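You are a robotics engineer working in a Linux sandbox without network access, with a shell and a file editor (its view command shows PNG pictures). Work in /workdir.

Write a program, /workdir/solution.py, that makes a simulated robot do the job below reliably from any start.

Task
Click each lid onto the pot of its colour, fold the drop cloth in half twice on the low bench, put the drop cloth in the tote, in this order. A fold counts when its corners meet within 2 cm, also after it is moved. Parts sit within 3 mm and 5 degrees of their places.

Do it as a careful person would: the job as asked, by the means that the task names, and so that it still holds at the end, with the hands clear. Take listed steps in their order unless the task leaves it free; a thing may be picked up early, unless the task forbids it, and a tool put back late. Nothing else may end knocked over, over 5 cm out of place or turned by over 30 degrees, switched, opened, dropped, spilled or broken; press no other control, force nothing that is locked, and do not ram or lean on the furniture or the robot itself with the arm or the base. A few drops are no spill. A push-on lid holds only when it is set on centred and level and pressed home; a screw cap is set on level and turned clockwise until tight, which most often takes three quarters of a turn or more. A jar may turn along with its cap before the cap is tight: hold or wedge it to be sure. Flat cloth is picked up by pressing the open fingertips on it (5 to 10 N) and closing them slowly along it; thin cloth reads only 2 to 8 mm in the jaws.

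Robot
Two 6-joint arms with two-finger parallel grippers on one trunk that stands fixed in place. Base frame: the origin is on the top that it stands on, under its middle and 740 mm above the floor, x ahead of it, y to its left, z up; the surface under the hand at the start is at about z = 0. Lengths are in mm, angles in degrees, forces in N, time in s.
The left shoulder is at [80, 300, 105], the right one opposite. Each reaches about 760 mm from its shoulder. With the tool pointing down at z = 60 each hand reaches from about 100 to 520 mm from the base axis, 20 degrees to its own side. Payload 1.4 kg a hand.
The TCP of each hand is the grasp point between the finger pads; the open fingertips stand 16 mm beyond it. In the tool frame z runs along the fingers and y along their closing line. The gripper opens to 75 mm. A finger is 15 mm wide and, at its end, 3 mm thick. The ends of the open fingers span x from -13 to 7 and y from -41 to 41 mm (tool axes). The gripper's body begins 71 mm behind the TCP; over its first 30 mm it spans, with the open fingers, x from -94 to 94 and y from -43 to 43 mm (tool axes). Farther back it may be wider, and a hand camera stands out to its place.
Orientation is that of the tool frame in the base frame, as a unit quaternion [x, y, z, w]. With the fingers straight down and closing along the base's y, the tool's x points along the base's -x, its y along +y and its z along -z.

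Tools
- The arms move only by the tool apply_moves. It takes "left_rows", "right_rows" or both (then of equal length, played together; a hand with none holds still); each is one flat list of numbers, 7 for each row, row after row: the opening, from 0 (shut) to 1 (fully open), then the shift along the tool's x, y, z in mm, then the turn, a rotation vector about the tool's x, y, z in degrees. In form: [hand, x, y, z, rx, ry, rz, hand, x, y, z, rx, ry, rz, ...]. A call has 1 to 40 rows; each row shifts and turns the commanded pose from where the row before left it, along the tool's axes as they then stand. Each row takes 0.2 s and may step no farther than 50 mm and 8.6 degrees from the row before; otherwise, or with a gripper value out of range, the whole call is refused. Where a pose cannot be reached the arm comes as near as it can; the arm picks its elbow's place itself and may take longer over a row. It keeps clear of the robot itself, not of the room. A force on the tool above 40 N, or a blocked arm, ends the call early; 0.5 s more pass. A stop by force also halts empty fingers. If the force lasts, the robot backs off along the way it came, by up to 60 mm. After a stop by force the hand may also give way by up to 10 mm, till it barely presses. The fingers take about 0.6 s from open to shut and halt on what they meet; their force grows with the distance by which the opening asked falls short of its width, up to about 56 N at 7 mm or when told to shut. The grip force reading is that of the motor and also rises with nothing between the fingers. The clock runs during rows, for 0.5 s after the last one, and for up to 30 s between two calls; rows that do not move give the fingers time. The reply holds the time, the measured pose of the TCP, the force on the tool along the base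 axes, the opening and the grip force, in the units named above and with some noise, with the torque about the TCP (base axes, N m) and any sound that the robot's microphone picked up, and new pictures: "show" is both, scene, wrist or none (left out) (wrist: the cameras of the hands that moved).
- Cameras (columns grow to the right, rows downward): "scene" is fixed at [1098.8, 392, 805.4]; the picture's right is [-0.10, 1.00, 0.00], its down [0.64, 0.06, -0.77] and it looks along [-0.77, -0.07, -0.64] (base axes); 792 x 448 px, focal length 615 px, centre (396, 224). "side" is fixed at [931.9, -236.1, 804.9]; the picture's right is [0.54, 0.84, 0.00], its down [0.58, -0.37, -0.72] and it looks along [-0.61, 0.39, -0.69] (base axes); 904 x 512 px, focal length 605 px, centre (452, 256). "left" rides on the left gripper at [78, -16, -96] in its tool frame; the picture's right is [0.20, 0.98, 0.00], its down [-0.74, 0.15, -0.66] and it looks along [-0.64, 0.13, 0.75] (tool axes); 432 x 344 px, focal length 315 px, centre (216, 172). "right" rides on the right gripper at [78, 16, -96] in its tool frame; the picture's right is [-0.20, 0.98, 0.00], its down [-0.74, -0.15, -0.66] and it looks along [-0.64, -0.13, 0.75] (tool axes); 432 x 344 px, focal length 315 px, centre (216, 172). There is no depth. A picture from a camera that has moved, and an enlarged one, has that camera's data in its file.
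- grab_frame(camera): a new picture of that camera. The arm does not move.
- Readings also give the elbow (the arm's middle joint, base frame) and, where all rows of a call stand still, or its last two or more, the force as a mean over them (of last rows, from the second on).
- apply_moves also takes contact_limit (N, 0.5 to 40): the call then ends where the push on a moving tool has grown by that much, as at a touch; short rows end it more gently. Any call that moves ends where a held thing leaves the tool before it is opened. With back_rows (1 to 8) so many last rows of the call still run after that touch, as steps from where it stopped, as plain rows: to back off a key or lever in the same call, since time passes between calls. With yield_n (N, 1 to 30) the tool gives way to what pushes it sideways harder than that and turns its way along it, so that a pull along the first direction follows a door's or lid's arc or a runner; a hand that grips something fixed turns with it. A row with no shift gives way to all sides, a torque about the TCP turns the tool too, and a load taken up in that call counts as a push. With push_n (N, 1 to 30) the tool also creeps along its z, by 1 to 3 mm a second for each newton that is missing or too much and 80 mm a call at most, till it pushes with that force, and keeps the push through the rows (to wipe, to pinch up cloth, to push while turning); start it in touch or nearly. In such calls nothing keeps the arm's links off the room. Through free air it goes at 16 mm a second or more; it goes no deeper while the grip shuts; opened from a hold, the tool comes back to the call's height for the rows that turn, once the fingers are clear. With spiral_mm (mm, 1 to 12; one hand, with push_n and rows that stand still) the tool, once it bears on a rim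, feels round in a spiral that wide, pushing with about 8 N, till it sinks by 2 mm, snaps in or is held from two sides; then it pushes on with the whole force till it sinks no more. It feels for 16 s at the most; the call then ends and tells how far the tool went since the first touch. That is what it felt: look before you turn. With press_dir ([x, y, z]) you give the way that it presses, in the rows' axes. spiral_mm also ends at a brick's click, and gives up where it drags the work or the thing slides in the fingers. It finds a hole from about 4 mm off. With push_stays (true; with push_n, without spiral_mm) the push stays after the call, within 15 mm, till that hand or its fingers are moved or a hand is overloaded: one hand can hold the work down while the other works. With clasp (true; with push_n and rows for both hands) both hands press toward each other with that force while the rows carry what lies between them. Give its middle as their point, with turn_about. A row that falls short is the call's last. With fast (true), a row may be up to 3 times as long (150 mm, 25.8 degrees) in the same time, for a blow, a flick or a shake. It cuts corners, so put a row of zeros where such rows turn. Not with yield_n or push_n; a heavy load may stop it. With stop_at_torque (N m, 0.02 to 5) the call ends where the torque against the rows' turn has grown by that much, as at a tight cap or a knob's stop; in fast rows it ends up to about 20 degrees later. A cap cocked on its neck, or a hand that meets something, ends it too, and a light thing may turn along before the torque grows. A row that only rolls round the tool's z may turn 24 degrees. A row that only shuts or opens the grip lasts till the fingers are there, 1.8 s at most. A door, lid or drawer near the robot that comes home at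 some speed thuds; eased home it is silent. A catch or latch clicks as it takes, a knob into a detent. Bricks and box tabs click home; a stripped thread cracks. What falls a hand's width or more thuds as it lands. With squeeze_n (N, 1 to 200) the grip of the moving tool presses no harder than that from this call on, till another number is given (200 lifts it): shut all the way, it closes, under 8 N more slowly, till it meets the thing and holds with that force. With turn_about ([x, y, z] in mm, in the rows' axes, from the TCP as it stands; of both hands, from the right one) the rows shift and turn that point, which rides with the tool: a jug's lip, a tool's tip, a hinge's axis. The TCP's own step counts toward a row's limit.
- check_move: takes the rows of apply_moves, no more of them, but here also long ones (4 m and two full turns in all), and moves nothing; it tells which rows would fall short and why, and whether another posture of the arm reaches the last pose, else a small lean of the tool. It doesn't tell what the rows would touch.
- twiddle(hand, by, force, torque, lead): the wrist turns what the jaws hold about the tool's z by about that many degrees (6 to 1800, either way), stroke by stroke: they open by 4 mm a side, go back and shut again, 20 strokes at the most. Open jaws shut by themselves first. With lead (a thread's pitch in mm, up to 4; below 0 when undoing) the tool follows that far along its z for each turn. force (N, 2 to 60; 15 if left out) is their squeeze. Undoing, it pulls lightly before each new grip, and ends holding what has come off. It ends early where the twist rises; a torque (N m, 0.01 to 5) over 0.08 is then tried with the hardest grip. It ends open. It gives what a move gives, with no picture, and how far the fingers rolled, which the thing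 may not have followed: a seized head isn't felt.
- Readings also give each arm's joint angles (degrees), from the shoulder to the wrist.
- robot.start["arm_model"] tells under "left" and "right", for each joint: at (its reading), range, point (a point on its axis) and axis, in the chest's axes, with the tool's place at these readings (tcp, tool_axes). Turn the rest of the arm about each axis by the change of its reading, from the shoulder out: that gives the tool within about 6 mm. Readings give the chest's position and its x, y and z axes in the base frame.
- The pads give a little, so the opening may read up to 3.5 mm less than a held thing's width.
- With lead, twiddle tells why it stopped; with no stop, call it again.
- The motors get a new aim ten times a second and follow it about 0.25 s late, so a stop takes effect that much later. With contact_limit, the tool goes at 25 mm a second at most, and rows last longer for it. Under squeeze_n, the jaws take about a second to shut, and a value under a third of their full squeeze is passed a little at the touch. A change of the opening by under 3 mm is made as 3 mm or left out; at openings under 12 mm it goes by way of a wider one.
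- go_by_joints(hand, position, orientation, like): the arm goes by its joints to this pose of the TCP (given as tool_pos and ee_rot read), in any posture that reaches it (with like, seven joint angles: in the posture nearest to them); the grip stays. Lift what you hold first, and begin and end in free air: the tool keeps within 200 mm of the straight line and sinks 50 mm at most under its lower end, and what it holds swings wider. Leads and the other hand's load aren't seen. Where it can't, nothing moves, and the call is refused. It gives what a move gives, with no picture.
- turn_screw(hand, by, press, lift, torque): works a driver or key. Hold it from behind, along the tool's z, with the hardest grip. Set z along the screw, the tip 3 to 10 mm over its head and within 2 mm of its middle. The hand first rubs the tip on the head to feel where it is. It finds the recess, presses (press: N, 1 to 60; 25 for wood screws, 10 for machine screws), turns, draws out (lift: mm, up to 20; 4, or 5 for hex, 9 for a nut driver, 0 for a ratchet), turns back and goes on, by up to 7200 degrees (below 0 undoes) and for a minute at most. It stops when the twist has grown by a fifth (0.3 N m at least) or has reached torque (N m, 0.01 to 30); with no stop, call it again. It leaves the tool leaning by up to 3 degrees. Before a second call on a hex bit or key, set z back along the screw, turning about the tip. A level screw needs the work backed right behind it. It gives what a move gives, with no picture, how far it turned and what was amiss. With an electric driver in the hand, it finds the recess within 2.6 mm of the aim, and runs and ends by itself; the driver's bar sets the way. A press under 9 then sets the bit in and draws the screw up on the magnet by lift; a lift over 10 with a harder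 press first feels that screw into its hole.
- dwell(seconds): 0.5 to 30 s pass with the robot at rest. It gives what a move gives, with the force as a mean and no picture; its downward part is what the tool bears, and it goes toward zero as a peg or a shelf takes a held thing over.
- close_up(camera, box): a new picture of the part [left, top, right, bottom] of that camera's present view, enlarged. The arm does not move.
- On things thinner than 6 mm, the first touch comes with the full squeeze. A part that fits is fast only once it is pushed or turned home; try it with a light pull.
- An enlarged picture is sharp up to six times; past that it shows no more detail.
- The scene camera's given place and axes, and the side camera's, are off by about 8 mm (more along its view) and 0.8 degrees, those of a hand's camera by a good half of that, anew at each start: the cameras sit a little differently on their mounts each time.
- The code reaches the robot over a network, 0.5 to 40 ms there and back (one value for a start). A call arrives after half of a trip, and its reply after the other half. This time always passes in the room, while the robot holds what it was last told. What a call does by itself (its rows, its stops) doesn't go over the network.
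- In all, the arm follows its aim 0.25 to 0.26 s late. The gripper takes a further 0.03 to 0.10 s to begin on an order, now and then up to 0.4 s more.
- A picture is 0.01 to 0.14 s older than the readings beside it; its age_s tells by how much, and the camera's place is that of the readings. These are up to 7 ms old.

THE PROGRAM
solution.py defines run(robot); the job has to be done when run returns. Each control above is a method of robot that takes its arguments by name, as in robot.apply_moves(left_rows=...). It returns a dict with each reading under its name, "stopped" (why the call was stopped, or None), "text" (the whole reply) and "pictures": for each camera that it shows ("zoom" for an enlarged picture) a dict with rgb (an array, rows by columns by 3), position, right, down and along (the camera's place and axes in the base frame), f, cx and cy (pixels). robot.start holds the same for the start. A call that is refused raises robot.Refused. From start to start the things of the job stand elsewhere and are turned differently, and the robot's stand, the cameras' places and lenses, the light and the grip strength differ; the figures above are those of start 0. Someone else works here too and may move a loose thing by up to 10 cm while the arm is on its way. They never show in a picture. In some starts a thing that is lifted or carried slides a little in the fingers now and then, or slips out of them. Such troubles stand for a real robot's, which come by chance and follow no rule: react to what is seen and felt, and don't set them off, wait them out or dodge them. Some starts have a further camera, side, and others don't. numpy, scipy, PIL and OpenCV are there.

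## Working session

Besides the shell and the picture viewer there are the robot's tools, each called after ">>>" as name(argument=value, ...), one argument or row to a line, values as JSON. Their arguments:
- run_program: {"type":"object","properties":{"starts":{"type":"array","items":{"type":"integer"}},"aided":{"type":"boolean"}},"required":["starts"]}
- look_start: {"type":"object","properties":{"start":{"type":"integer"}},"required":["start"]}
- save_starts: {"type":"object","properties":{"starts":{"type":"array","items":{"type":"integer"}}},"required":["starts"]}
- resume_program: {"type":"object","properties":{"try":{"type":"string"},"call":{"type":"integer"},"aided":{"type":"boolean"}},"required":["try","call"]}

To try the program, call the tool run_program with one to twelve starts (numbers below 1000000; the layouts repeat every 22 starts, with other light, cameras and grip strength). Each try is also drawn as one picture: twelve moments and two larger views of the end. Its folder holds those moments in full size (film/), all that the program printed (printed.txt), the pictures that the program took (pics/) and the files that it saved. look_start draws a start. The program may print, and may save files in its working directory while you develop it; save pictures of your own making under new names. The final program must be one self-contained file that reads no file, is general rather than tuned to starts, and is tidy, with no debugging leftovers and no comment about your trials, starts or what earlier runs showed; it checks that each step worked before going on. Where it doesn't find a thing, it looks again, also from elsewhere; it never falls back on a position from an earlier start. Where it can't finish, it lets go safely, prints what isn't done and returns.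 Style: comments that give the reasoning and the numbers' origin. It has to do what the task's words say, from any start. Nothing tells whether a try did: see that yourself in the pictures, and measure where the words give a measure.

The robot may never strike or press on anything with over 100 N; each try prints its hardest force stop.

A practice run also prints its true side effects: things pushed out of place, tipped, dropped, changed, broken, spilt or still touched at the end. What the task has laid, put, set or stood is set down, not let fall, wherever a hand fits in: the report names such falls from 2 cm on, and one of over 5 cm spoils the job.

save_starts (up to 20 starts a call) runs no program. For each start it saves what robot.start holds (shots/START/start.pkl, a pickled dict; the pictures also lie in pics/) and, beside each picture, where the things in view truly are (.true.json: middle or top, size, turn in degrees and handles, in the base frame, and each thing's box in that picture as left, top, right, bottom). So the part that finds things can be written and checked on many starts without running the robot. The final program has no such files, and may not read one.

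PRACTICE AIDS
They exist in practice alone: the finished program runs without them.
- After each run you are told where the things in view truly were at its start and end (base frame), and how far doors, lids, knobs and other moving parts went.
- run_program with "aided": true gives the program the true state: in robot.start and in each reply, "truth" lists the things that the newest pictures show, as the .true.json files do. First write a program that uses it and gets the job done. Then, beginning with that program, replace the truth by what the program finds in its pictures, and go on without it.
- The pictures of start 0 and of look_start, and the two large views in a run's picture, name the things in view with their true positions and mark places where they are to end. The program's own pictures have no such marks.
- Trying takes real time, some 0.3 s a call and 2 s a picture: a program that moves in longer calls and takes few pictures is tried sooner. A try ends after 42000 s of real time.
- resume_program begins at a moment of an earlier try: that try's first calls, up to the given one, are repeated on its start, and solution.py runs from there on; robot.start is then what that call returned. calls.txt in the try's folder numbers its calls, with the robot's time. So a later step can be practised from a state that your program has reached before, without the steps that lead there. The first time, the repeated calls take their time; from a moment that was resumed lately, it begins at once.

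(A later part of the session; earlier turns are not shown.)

```bash
cd /workdir/dev && python3 hc.py '080_start4' ':(47[0-9]|48[0-9]|49[0-9]|5[0-9][0-9]) .*H' 0123 210; grep -E "##|laid|TROUBLE" ../runs/080_start4/notes.txt | sed -E "s/sides \[[^]]*\]//; s/, /,/g" | cut -c1-170 | tail -42
```

```text
76
313: ## span 590 t=513 [[380,-65,535],[213,152,351],[390,478,511],[310,365,336]]  [('l',2,13,2.4,'r'),('r',0,9,1.4,'N')]
316: ## hang t=518 [[200,46,318],[262,306,95],[283,575,372],[290,482,172]]  [('l',2,14,2.4,'r'),('r',0,6,1.4,'N')]
320: ## flaps t=523 [[424,13,128],[362,280,1],[573,527,92],[475,439,1]]  [('l',2,13,2.4,'r'),('r',0,6,1.4,'N')]
357: ## span 472 t=580 [[378,-42,539],[335,-1,231],[481,442,269],[349,384,556]]  [('l',3,25,1.7,'N'),('r',0,9,1.4,'N')]
360: ## hang t=585 [[214,255,384],[232,340,102],[188,788,239],[272,654,531]]  [('l',3,23,1.7,'N'),('r',0,2,1.4,'N')]
364: ## flaps t=592 [[435,216,203],[324,339,1],[523,708,5],[574,603,122]]  [('l',3,22,1.7,'N'),('r',0,5,1.4,'N')]
388: ## span 338 t=637 [[371,-8,545],[364,290,546],[320,326,93],[387,-12,145]]  [('l',1,7,1.7,'F'),('r',0,8,1.4,'N')]
391: ## hang t=641 [[206,119,538],[310,408,542],[291,406,90],[277,128,170]]  [('l',1,6,1.7,'F'),('r',0,6,1.4,'N')]
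395: ## flaps t=648 [[562,4,113],[583,306,61],[403,367,2],[443,72,1]]  [('l',1,5,1.7,'F'),('r',0,4,1.4,'N')]
425: ## span 590 t=699 [[379,-30,537],[427,205,371],[389,508,562],[227,333,336]]  [('l',2,5,1.7,'F'),('r',0,9,1.4,'N')]
428: ## hang t=704 [[236,-160,457],[302,38,252],[333,363,263],[266,116,85]]  [('l',2,3,1.4,'F'),('r',0,8,1.4,'N')]
432: ## flaps t=709 [[574,-213,108],[551,-28,1],[561,322,75],[366,100,1]]  [('l',2,6,1.4,'F'),('r',0,4,1.4,'N')]
458: ## span 325 t=751 [[258,12,72],[247,360,122],[257,278,568],[269,6,554]]  [('l',2,13,1.4,'F'),('r',3,5,1.7,'F')]
461: ## hang t=756 [[224,128,21],[279,460,61],[300,408,498],[178,156,501]]  [('l',2,6,1.4,'F'),('r',3,8,1.7,'F')]
466: ## half t=762 [[242,126,5],[420,431,1],[614,255,240],[495,10,227]]  [('l',2,4,1.4,'F'),('r',3,2,1.7,'F')]
466: laid [-23.4   3.4] [50.6 49.5] sags [0. 0.]
470: ## hang t=770 [[159,111,24],[268,439,45],[283,377,497],[165,132,504]]  [('l',2,7,1.4,'F'),('r',3,8,1.7,'F')]
475: ## half t=777 [[235,62,5],[391,378,1],[599,227,239],[483,-19,240]]  [('l',2,4,1.4,'F'),('r',3,2,1.7,'F')]
485: laid [-5. -5.] [-6.9 -6.9] sags [-10.5   1.5]
489: ## hang t=798 [[158,121,23],[284,440,42],[288,384,497],[167,140,503]]  [('l',2,7,1.4,'F'),('r',3,8,1.7,'F')]
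494: ## half t=805 [[237,60,5],[390,378,1],[604,234,244],[485,-13,242]]  [('l',2,4,1.4,'F'),('r',3,2,1.7,'F')]
504: laid [-6.3 -1.7] [-10. -10.] sags [-12.8  -0.7]
508: ## hang t=826 [[140,123,34],[306,424,35],[293,398,499],[171,152,513]]  [('l',2,6,1.4,'F'),('r',3,8,1.7,'F')]
513: ## half t=833 [[229,77,6],[392,389,1],[611,245,243],[492,-4,253]]  [('l',2,4,1.4,'F'),('r',3,3,1.7,'F')]
523: laid [-13.8  -6.2] [-5.2 -5.3] sags [-15.6  -1.5]
527: ## hang t=854 [[162,144,27],[328,447,50],[295,403,510],[178,163,508]]  [('l',2,7,1.4,'F'),('r',3,8,1.7,'F')]
532: ## half t=861 [[247,44,6],[377,372,1],[613,254,246],[496,7,251]]  [('l',2,4,1.4,'F'),('r',3,2,1.7,'F')]
542: laid [ 6.  -9.3] [-16.3 -16.7] sags [-21.9  -4.2]
546: ## hang t=883 [[162,125,39],[296,442,42],[300,413,506],[180,164,518]]  [('l',2,7,1.4,'F'),('r',3,8,1.7,'F')]
551: ## half t=890 [[240,92,5],[406,404,1],[613,260,252],[496,11,234]]  [('l',2,5,1.4,'F'),('r',3,3,1.7,'F')]
561: laid [-14.6   4.6] [21.6 21. ] sags [-19.2  -8.4]
565: ## hang t=911 [[152,130,42],[294,440,51],[293,400,513],[176,156,522]]  [('l',2,7,1.4,'F'),('r',3,8,1.7,'F')]
570: ## half t=918 [[239,65,6],[395,382,1],[611,251,247],[494,4,247]]  [('l',2,4,1.4,'F'),('r',3,2,1.7,'F')]
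580: laid [-7.2  0.5] [-2.  -2.1] sags [-25.7  -6.4]
590: ## span 329 t=955 [[372,-45,70],[317,301,74],[379,285,528],[373,2,549]]  [('l',2,5,1.4,'N'),('r',3,5,1.7,'F')]
593: ## hang t=959 [[211,157,48],[312,489,86],[296,429,545],[191,152,527]]  [('l',2,8,1.4,'N'),('r',3,8,1.7,'F')]
597: ## flaps t=966 [[228,99,7],[329,437,1],[593,322,56],[557,10,55]]  [('l',2,6,1.4,'N'),('r',3,3,1.7,'F')]
630: ## span 593 t=1020 [[368,-33,544],[305,157,275],[395,514,528],[302,334,288]]  [('l',2,7,1.4,'N'),('r',0,15,1.7,'F')]
633: ## hang t=1025 [[186,88,316],[235,325,71],[294,630,393],[319,476,99]]  [('l',2,6,1.4,'N'),('r',0,12,1.7,'F')]
637: ## flaps t=1030 [[421,46,128],[312,300,1],[596,572,118],[374,454,1]]  [('l',2,8,1.4,'N'),('r',0,10,1.7,'F')]
654: TROUBLE no corner of the cloth lies flat
656: ## trouble t=1052 [[422,46,127],[302,292,1],[614,563,7],[373,445,1]]  [('r',0,10,1.7,'F')]
```

View /workdir/view/a.png

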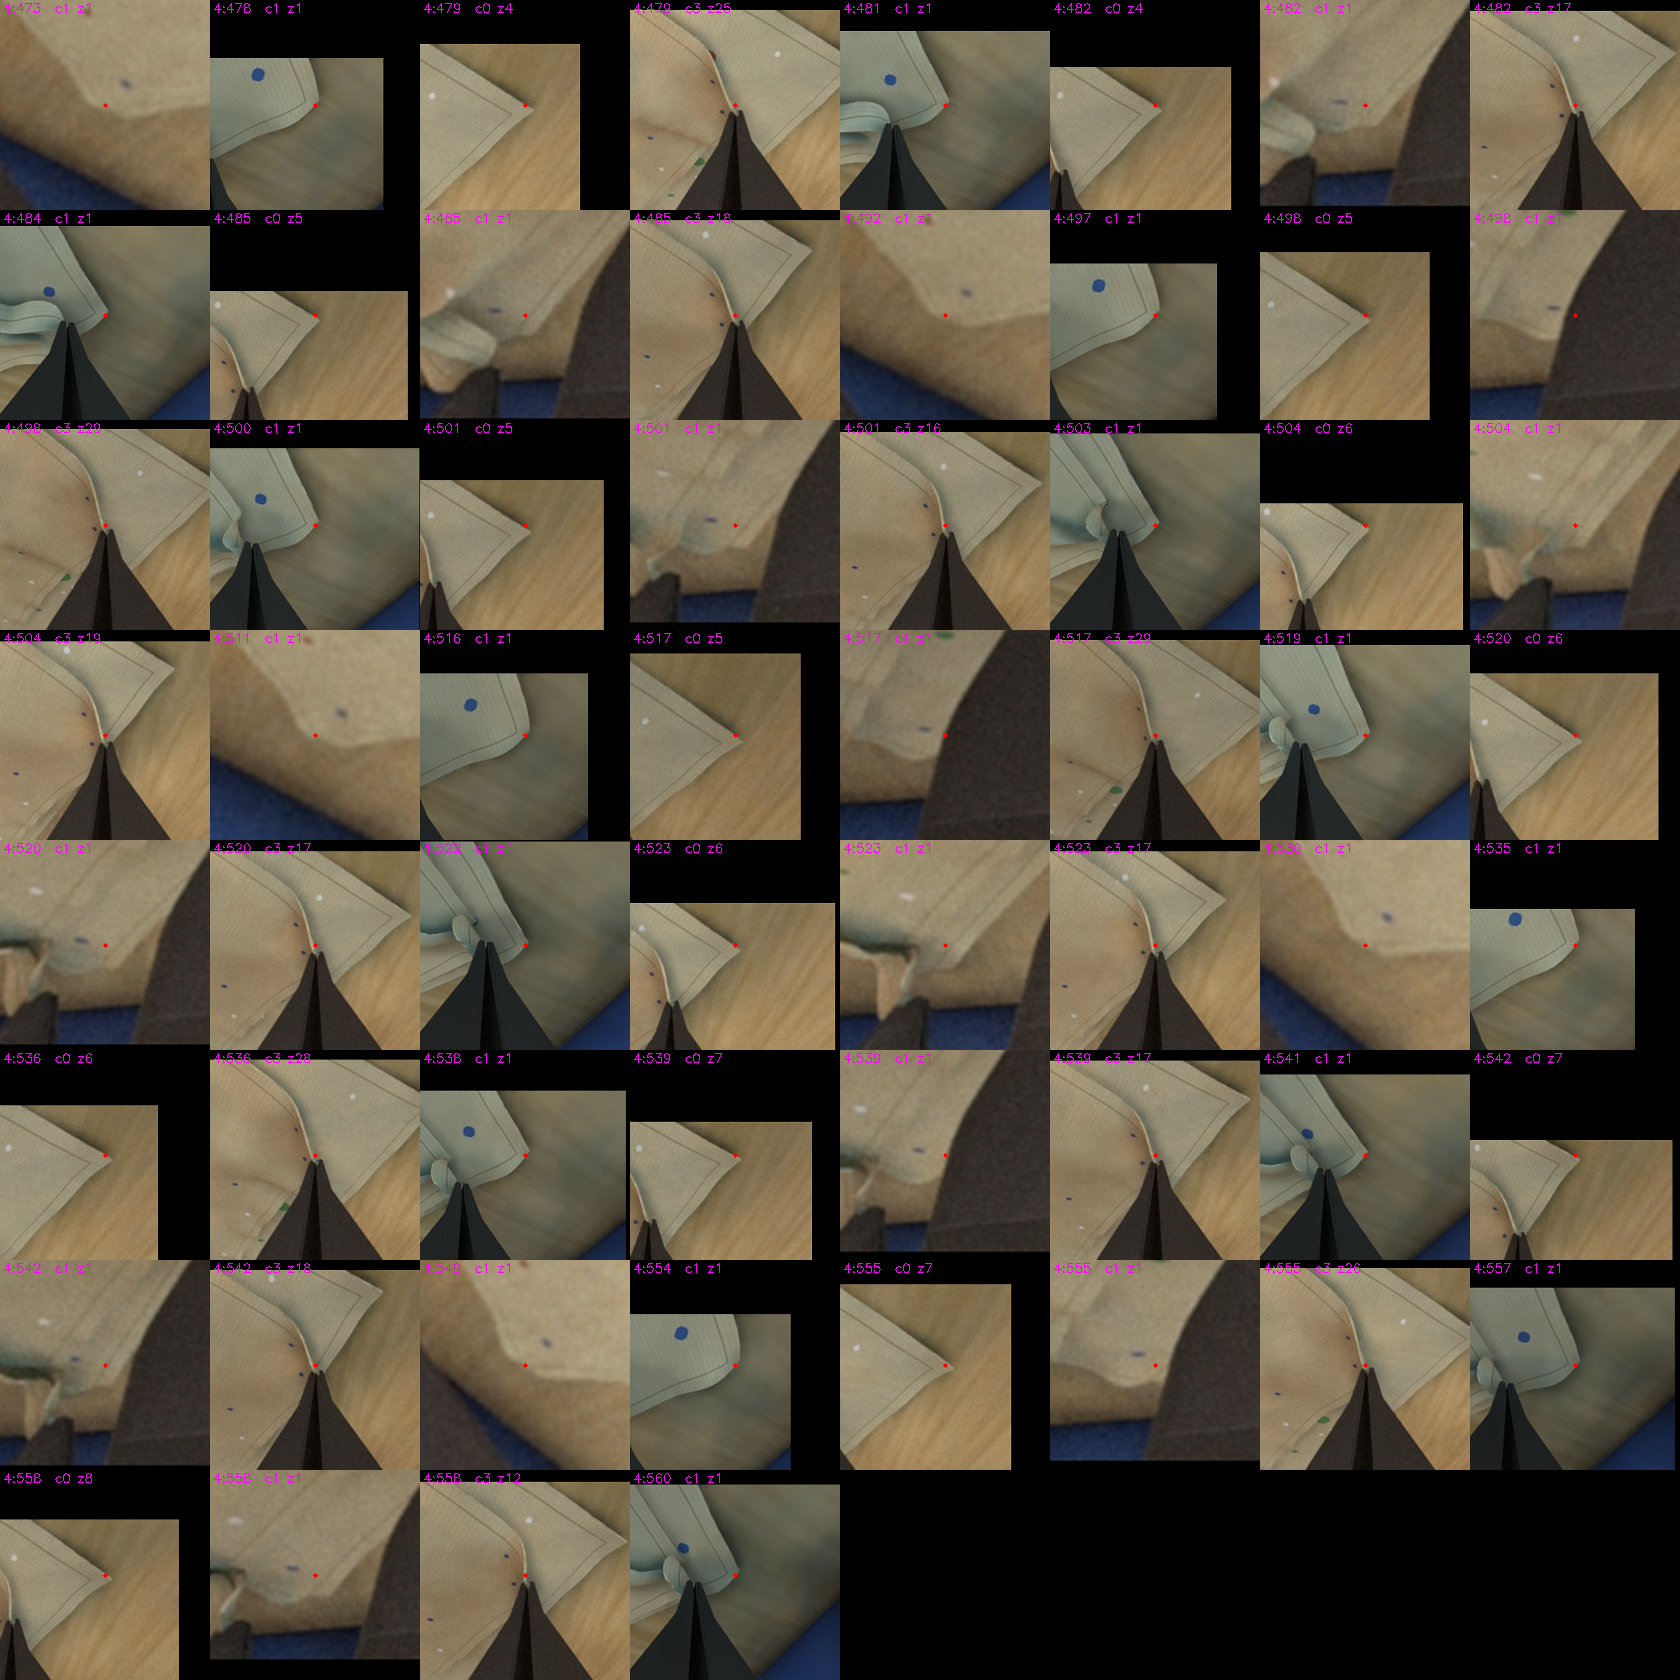

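```bash
cd /workdir/dev && cat > lc.py <<'E'
"""lc.py RUN: redo the lower-corner looks"""
from kept import *
from pl import state
from lib import *
import re
lib.note=lambda *a:None
for run in sys.argv[1].split(','):
    m=state(run,lib.Stower,'lids');S={s.call:s for s in shots(run) if s.hand and s.name.split(':')[0]==run.replace('_start','/')}
    fr=None
    for l in open('/workdir/runs/%s/notes.txt'%run):
        g=re.match(r'(\d+): fit \S+ \S+ \[.*\] \[.*\] (\S+)',l)
        if g: fr=float(g[2])*DEG
        g=re.match(r'(\d+): lower (\w+) \[(.*?)\] (.*)',l)
        if not g or int(g[1]) not in S: continue
        s=S[int(g[1])];a=getattr(m,g[2]);e=Corner(np.array(g[3].split(),float),m.inward(a,Frames(0,fr,m.near.side)))
        ch=Chart(s,at_height(e.place,0),90,m.room,.75)
        cs=ch.corners(e.place,55,e.inward,24*DEG)
        if any(c.flat and c.square for c in cs): 
            if g[4]=='[]': print(s.name,'now ok')
            continue
        T=np.array(s.corners,float);j=np.argsort(norm(T-e.place)+3*T[:,2])[0]
        print(s.name,a.name[0],'true',j,T[j],'sees',s.sees(T[j][None])[0],'was ok' if g[4]!='[]' else '',[('%.0f'%norm(c.place-T[j]),int(c.angle/DEG),round(float(c.straight),1),(c.hems*100).round(1).tolist()) for c in cs])
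E
python3 lc.py 080_start4,080_start8,079_start2 | cut -c1-200
```

```text
080/4:478 now ok
080/4:481 l true 1 [391. 379.   1.] sees True  []
080/4:484 l true 1 [383. 382.   1.] sees True  []
080/4:497 l true 1 [390. 378.   1.] sees True  []
080/4:500 l true 1 [389. 379.   1.] sees True  []
080/4:503 l true 1 [388. 379.   1.] sees True  []
080/4:504 r true 0 [237.  60.   6.] sees True was ok [('7', 89, 0.6, [3.0, 3.0])]
080/4:516 l true 1 [392. 389.   1.] sees True  []
080/4:519 l true 1 [392. 389.   1.] sees True  []
080/4:522 l true 1 [391. 390.   1.] sees True  []
080/4:535 now ok
080/4:538 l true 1 [377. 373.   1.] sees True  [('9', 81, 0.7, [0.2, 3.0])]
080/4:541 l true 1 [372. 375.   1.] sees True  []
080/4:542 r true 0 [247.  44.   7.] sees True  [('8', 93, 0.1, [2.3, 3.0])]
080/4:554 l true 1 [406. 404.   1.] sees True  []
080/4:557 l true 1 [405. 405.   1.] sees True  []
080/4:560 l true 1 [403. 406.   1.] sees True  []
080/4:573 l true 1 [394. 383.   1.] sees True  []
080/4:576 l true 1 [392. 384.   1.] sees True  [('10', 80, 0.8, [0.3, 3.0])]
080/4:579 l true 1 [389. 386.   1.] sees True  []
080/4:580 r true 0 [240.  65.   7.] sees True  [('9', 93, 0.6, [2.8, 3.0])]
080/8:233 r true 1 [ 377. -341.    1.] sees True  []
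080/8:235 l true 0 [241. -16.   2.] sees True  [('7', 94, 0.2, [3.0, 1.5])]Traceback (most recent call last):
  File "/workdir/dev/lc.py", line 15, in <module>
    s=S[int(g[1])];a=getattr(m,g[2]);e=Corner(np.array(g[3].split(),float),m.inward(a,Frames(0,fr,m.near.side)))
                                                                                                  ^^^^^^
    val = self.func(instance)
  File "/workdir/dev/lib.py", line 2146, in near
    return min(self.arms, key=lambda arm: norm(arm.base - self.middle))
  File "/workdir/dev/lib.py", line 2146, in <lambda>
    return min(self.arms, key=lambda arm: norm(arm.base - self.middle))
                                                          ^^^^^^^^^^^
    val = self.func(instance)
  File "/workdir/dev/lib.py", line 2142, in middle
    return at_height((self.board + self.tote.place) / 2, 0)
                                   ^^^^^^^^^^^^^^^
AttributeError: 'NoneType' object has no attribute 'place'
```

```bash
cd /workdir/dev && cat > ch.py <<'E'
"""ch.py RUN call,call.. corner: charts round a true corner: rgb, pale, cloth"""
from kept import *
from pl import state
from lib import *
lib.note=lambda *a:None
run=sys.argv[1];m=state(run,lib.Stower,'lids');calls=list(map(int,sys.argv[2].split(',')));ims=[]
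for s in shots(run):
    if not s.hand or s.call not in calls or s.name.split(':')[0]!=run.replace('_start','/'): continue
    c=np.array(s.corners[int(sys.argv[3])],float);ch=Chart(s,at_height(c,0),90,m.room,.75)
    im=np.dstack([s.sample(s.rgb[...,k].astype(np.float32),ch.places) for k in range(3)]);im[~ch.seen]*=[1,.5,.5]
    g=lambda x:np.dstack([np.clip(x,0,255)]*3)
    ims+=[label(np.clip(im,0,255).astype(np.uint8).copy(),s.name),g(ch.pale*500+80).astype(np.uint8),g(ch.cloth*255).astype(np.uint8)]
sheet(ims,6,'/workdir/view/a.png')
E
python3 ch.py 080_start4 481,497,500,516,554,573 1
```

```text
(no output)
```

View /workdir/view/a.png

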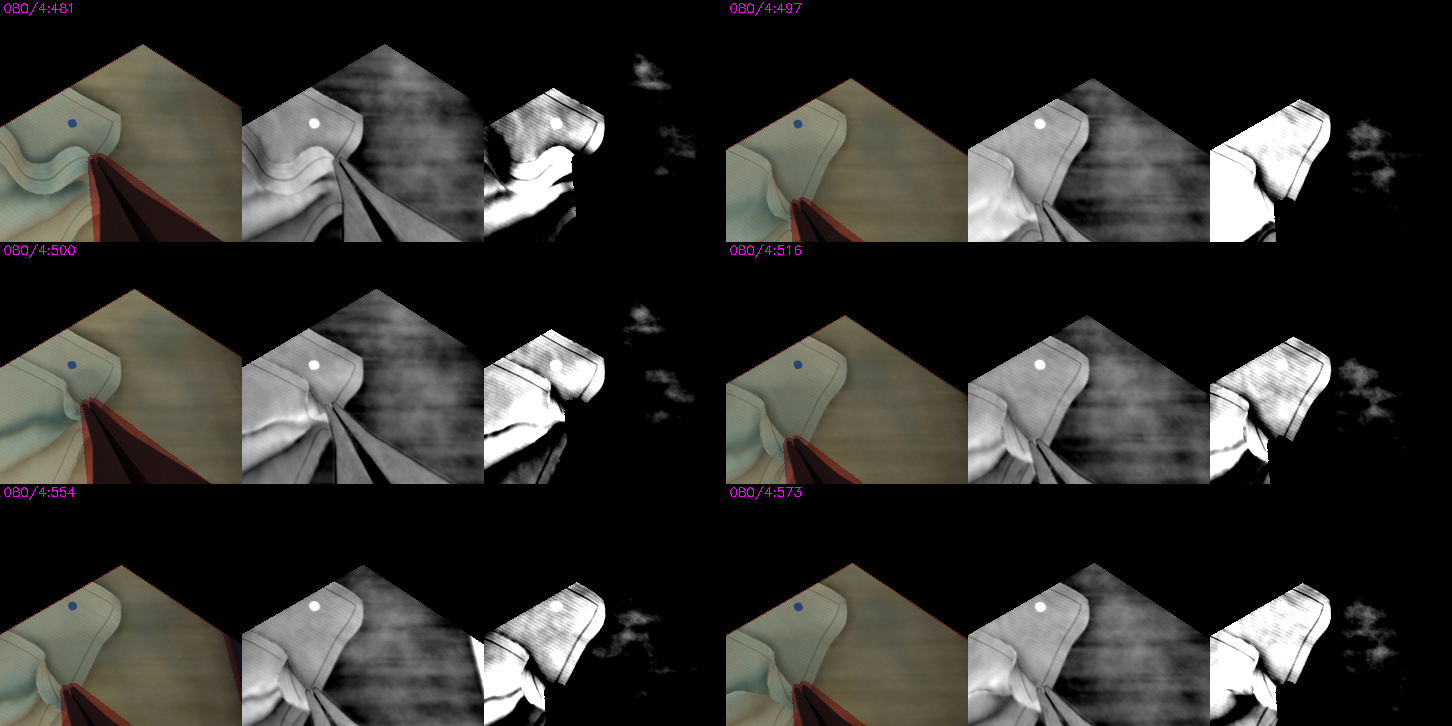

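```bash
cd /workdir/dev && python3 hc.py '080_start[14]*' '(/4:(1[0-9][0-9]|2[0-9][0-9]|3[0-4][0-9]|6[3-5][0-9])|16:(1[0-9][0-9]|2[0-4][0-9])) .*H' 1 170; grep -E "##|TROUBLE" ../runs/080_start4/notes.txt ../runs/080_start16/notes.txt -h | sed -E "s/sides \[[^]]*\]//; s/, /,/g" | cut -c1-170 | awk -F: '$1<312' | grep -v hang
```

```text
31
78: ## end t=130 [[374,269,1],[448,180,1],[407,44,2],[525,179,1]]  [('l',2,2,1.7,'N')]
98: ## tail 450 t=168 [[224,-5,9],[215,105,10],[347,268,351],[287,202,15]]  [('l',2,5,1.4,'N'),('r',0,3,1.7,'N')]
111: ## span 596 t=193 [[379,-68,549],[217,112,327],[380,482,538],[235,305,312]]  [('l',2,6,1.4,'N'),('r',0,10,1.4,'N')]
118: ## flaps t=203 [[418,1,123],[290,237,1],[585,542,106],[356,417,6]]  [('l',2,5,1.4,'N'),('r',0,5,1.4,'N')]
156: ## span 467 t=263 [[378,-44,546],[392,69,241],[487,396,228],[353,379,542]]  [('l',3,19,1.7,'N'),('r',0,10,1.4,'N')]
163: ## flaps t=275 [[433,213,195],[407,405,12],[449,691,6],[573,604,117]]  [('l',3,15,1.7,'N'),('r',0,5,1.4,'N')]
180: TROUBLE no corner of the cloth lies flat
182: ## trouble t=298 [[436,212,194],[405,401,13],[442,687,8],[550,607,78]]  [('r',0,5,1.4,'N')]
201: ## tail 450 t=334 [[536,1,359],[596,-68,35],[333,111,2],[323,134,6]]  [('l',3,17,5.8,'r'),('r',0,8,1.4,'N')]
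209: ## span 465 t=352 [[374,-70,537],[285,164,315],[378,382,563],[404,395,422]]  [('l',2,34,5.4,'r'),('r',0,10,1.4,'N')]
216: ## flaps t=362 [[417,38,97],[315,306,1],[574,459,54],[470,458,4]]  [('l',2,34,5.1,'r'),('r',0,5,1.4,'N')]
253: ## span 482 t=419 [[379,-47,537],[416,77,238],[503,400,244],[355,389,544]]  [('l',3,22,1.7,'N'),('r',0,9,1.4,'N')]
260: ## flaps t=431 [[436,214,201],[459,392,9],[501,673,5],[574,618,130]]  [('l',3,18,1.7,'N'),('r',0,5,1.4,'N')]
277: TROUBLE no corner of the cloth lies flat
279: ## trouble t=453 [[438,213,199],[459,392,9],[506,666,5],[542,624,64]]  [('r',0,5,1.4,'N')]
300: ## tail 450 t=489 [[535,1,363],[595,34,23],[197,195,1],[472,128,1]]  [('l',2,9,2.4,'r'),('r',0,9,1.4,'N')]
76: ## end t=136 [[317,274,1],[364,186,1],[309,28,14],[488,85,1]]  [('l',2,12,1.8,'N')]
96: ## tail 450 t=172 [[204,18,9],[278,141,1],[360,246,356],[265,168,63]]  [('l',2,15,1.6,'N'),('r',0,7,1.6,'N')]
109: ## span 595 t=196 [[376,-67,553],[363,143,359],[376,474,534],[274,301,280]]  [('l',2,15,1.6,'N'),('r',0,6,1.6,'N')]
116: ## flaps t=205 [[421,3,123],[422,245,1],[588,543,123],[358,428,1]]  [('l',2,16,1.6,'N'),('r',0,7,1.6,'N')]
136: TROUBLE no corner of the cloth lies flat
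138: ## trouble t=232 [[424,2,122],[415,235,1],[580,522,31],[357,421,1]]  [('r',0,7,1.6,'N')]
160: ## tail 450 t=274 [[439,-83,353],[422,-137,20],[185,107,14],[407,108,2]]  [('l',2,14,1.6,'N'),('r',0,6,1.6,'N')]
172: ## span 589 t=298 [[369,-63,555],[308,90,259],[368,457,542],[335,302,254]]  [('l',2,17,1.6,'N'),('r',0,6,1.6,'N')]
179: ## flaps t=308 [[420,22,124],[280,278,5],[591,558,121],[370,448,4]]  [('l',2,21,1.6,'N'),('r',0,7,1.6,'N')]
203: ## span 325 t=352 [[384,1,542],[363,282,540],[434,324,68],[502,100,90]]  [('l',1,13,1.6,'F'),('r',0,4,1.6,'N')]
210: ## flaps t=363 [[569,-170,108],[586,134,73],[360,253,2],[337,-36,1]]  [('l',1,16,1.6,'F'),('r',0,6,1.6,'N')]
237: ## span 588 t=408 [[372,-43,541],[333,149,302],[382,484,562],[242,346,310]]  [('l',2,3,1.6,'F'),('r',0,9,1.6,'N')]
244: ## flaps t=418 [[578,-250,118],[432,-121,38],[521,271,67],[340,31,1]]  [('l',2,4,1.6,'F'),('r',0,7,1.6,'N')]
268: ## span 320 t=461 [[451,11,72],[429,353,101],[374,285,547],[388,4,536]]  [('l',2,4,1.6,'F'),('r',3,4,1.8,'F')]
276: ## half t=471 [[235,72,7],[402,381,1],[600,201,240],[458,-44,226]]  [('l',2,6,1.6,'F'),('r',3,3,1.8,'F')]
285: ## put t=484 [[234,71,8],[405,381,1],[536,304,21],[352,17,6]]  []
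306: ## nipped t=512 [[247,89,15],[405,362,16],[514,310,17],[334,19,5]]  [('l',1,20,1.8,'F'),('r',0,13,1.8,'F')]
```

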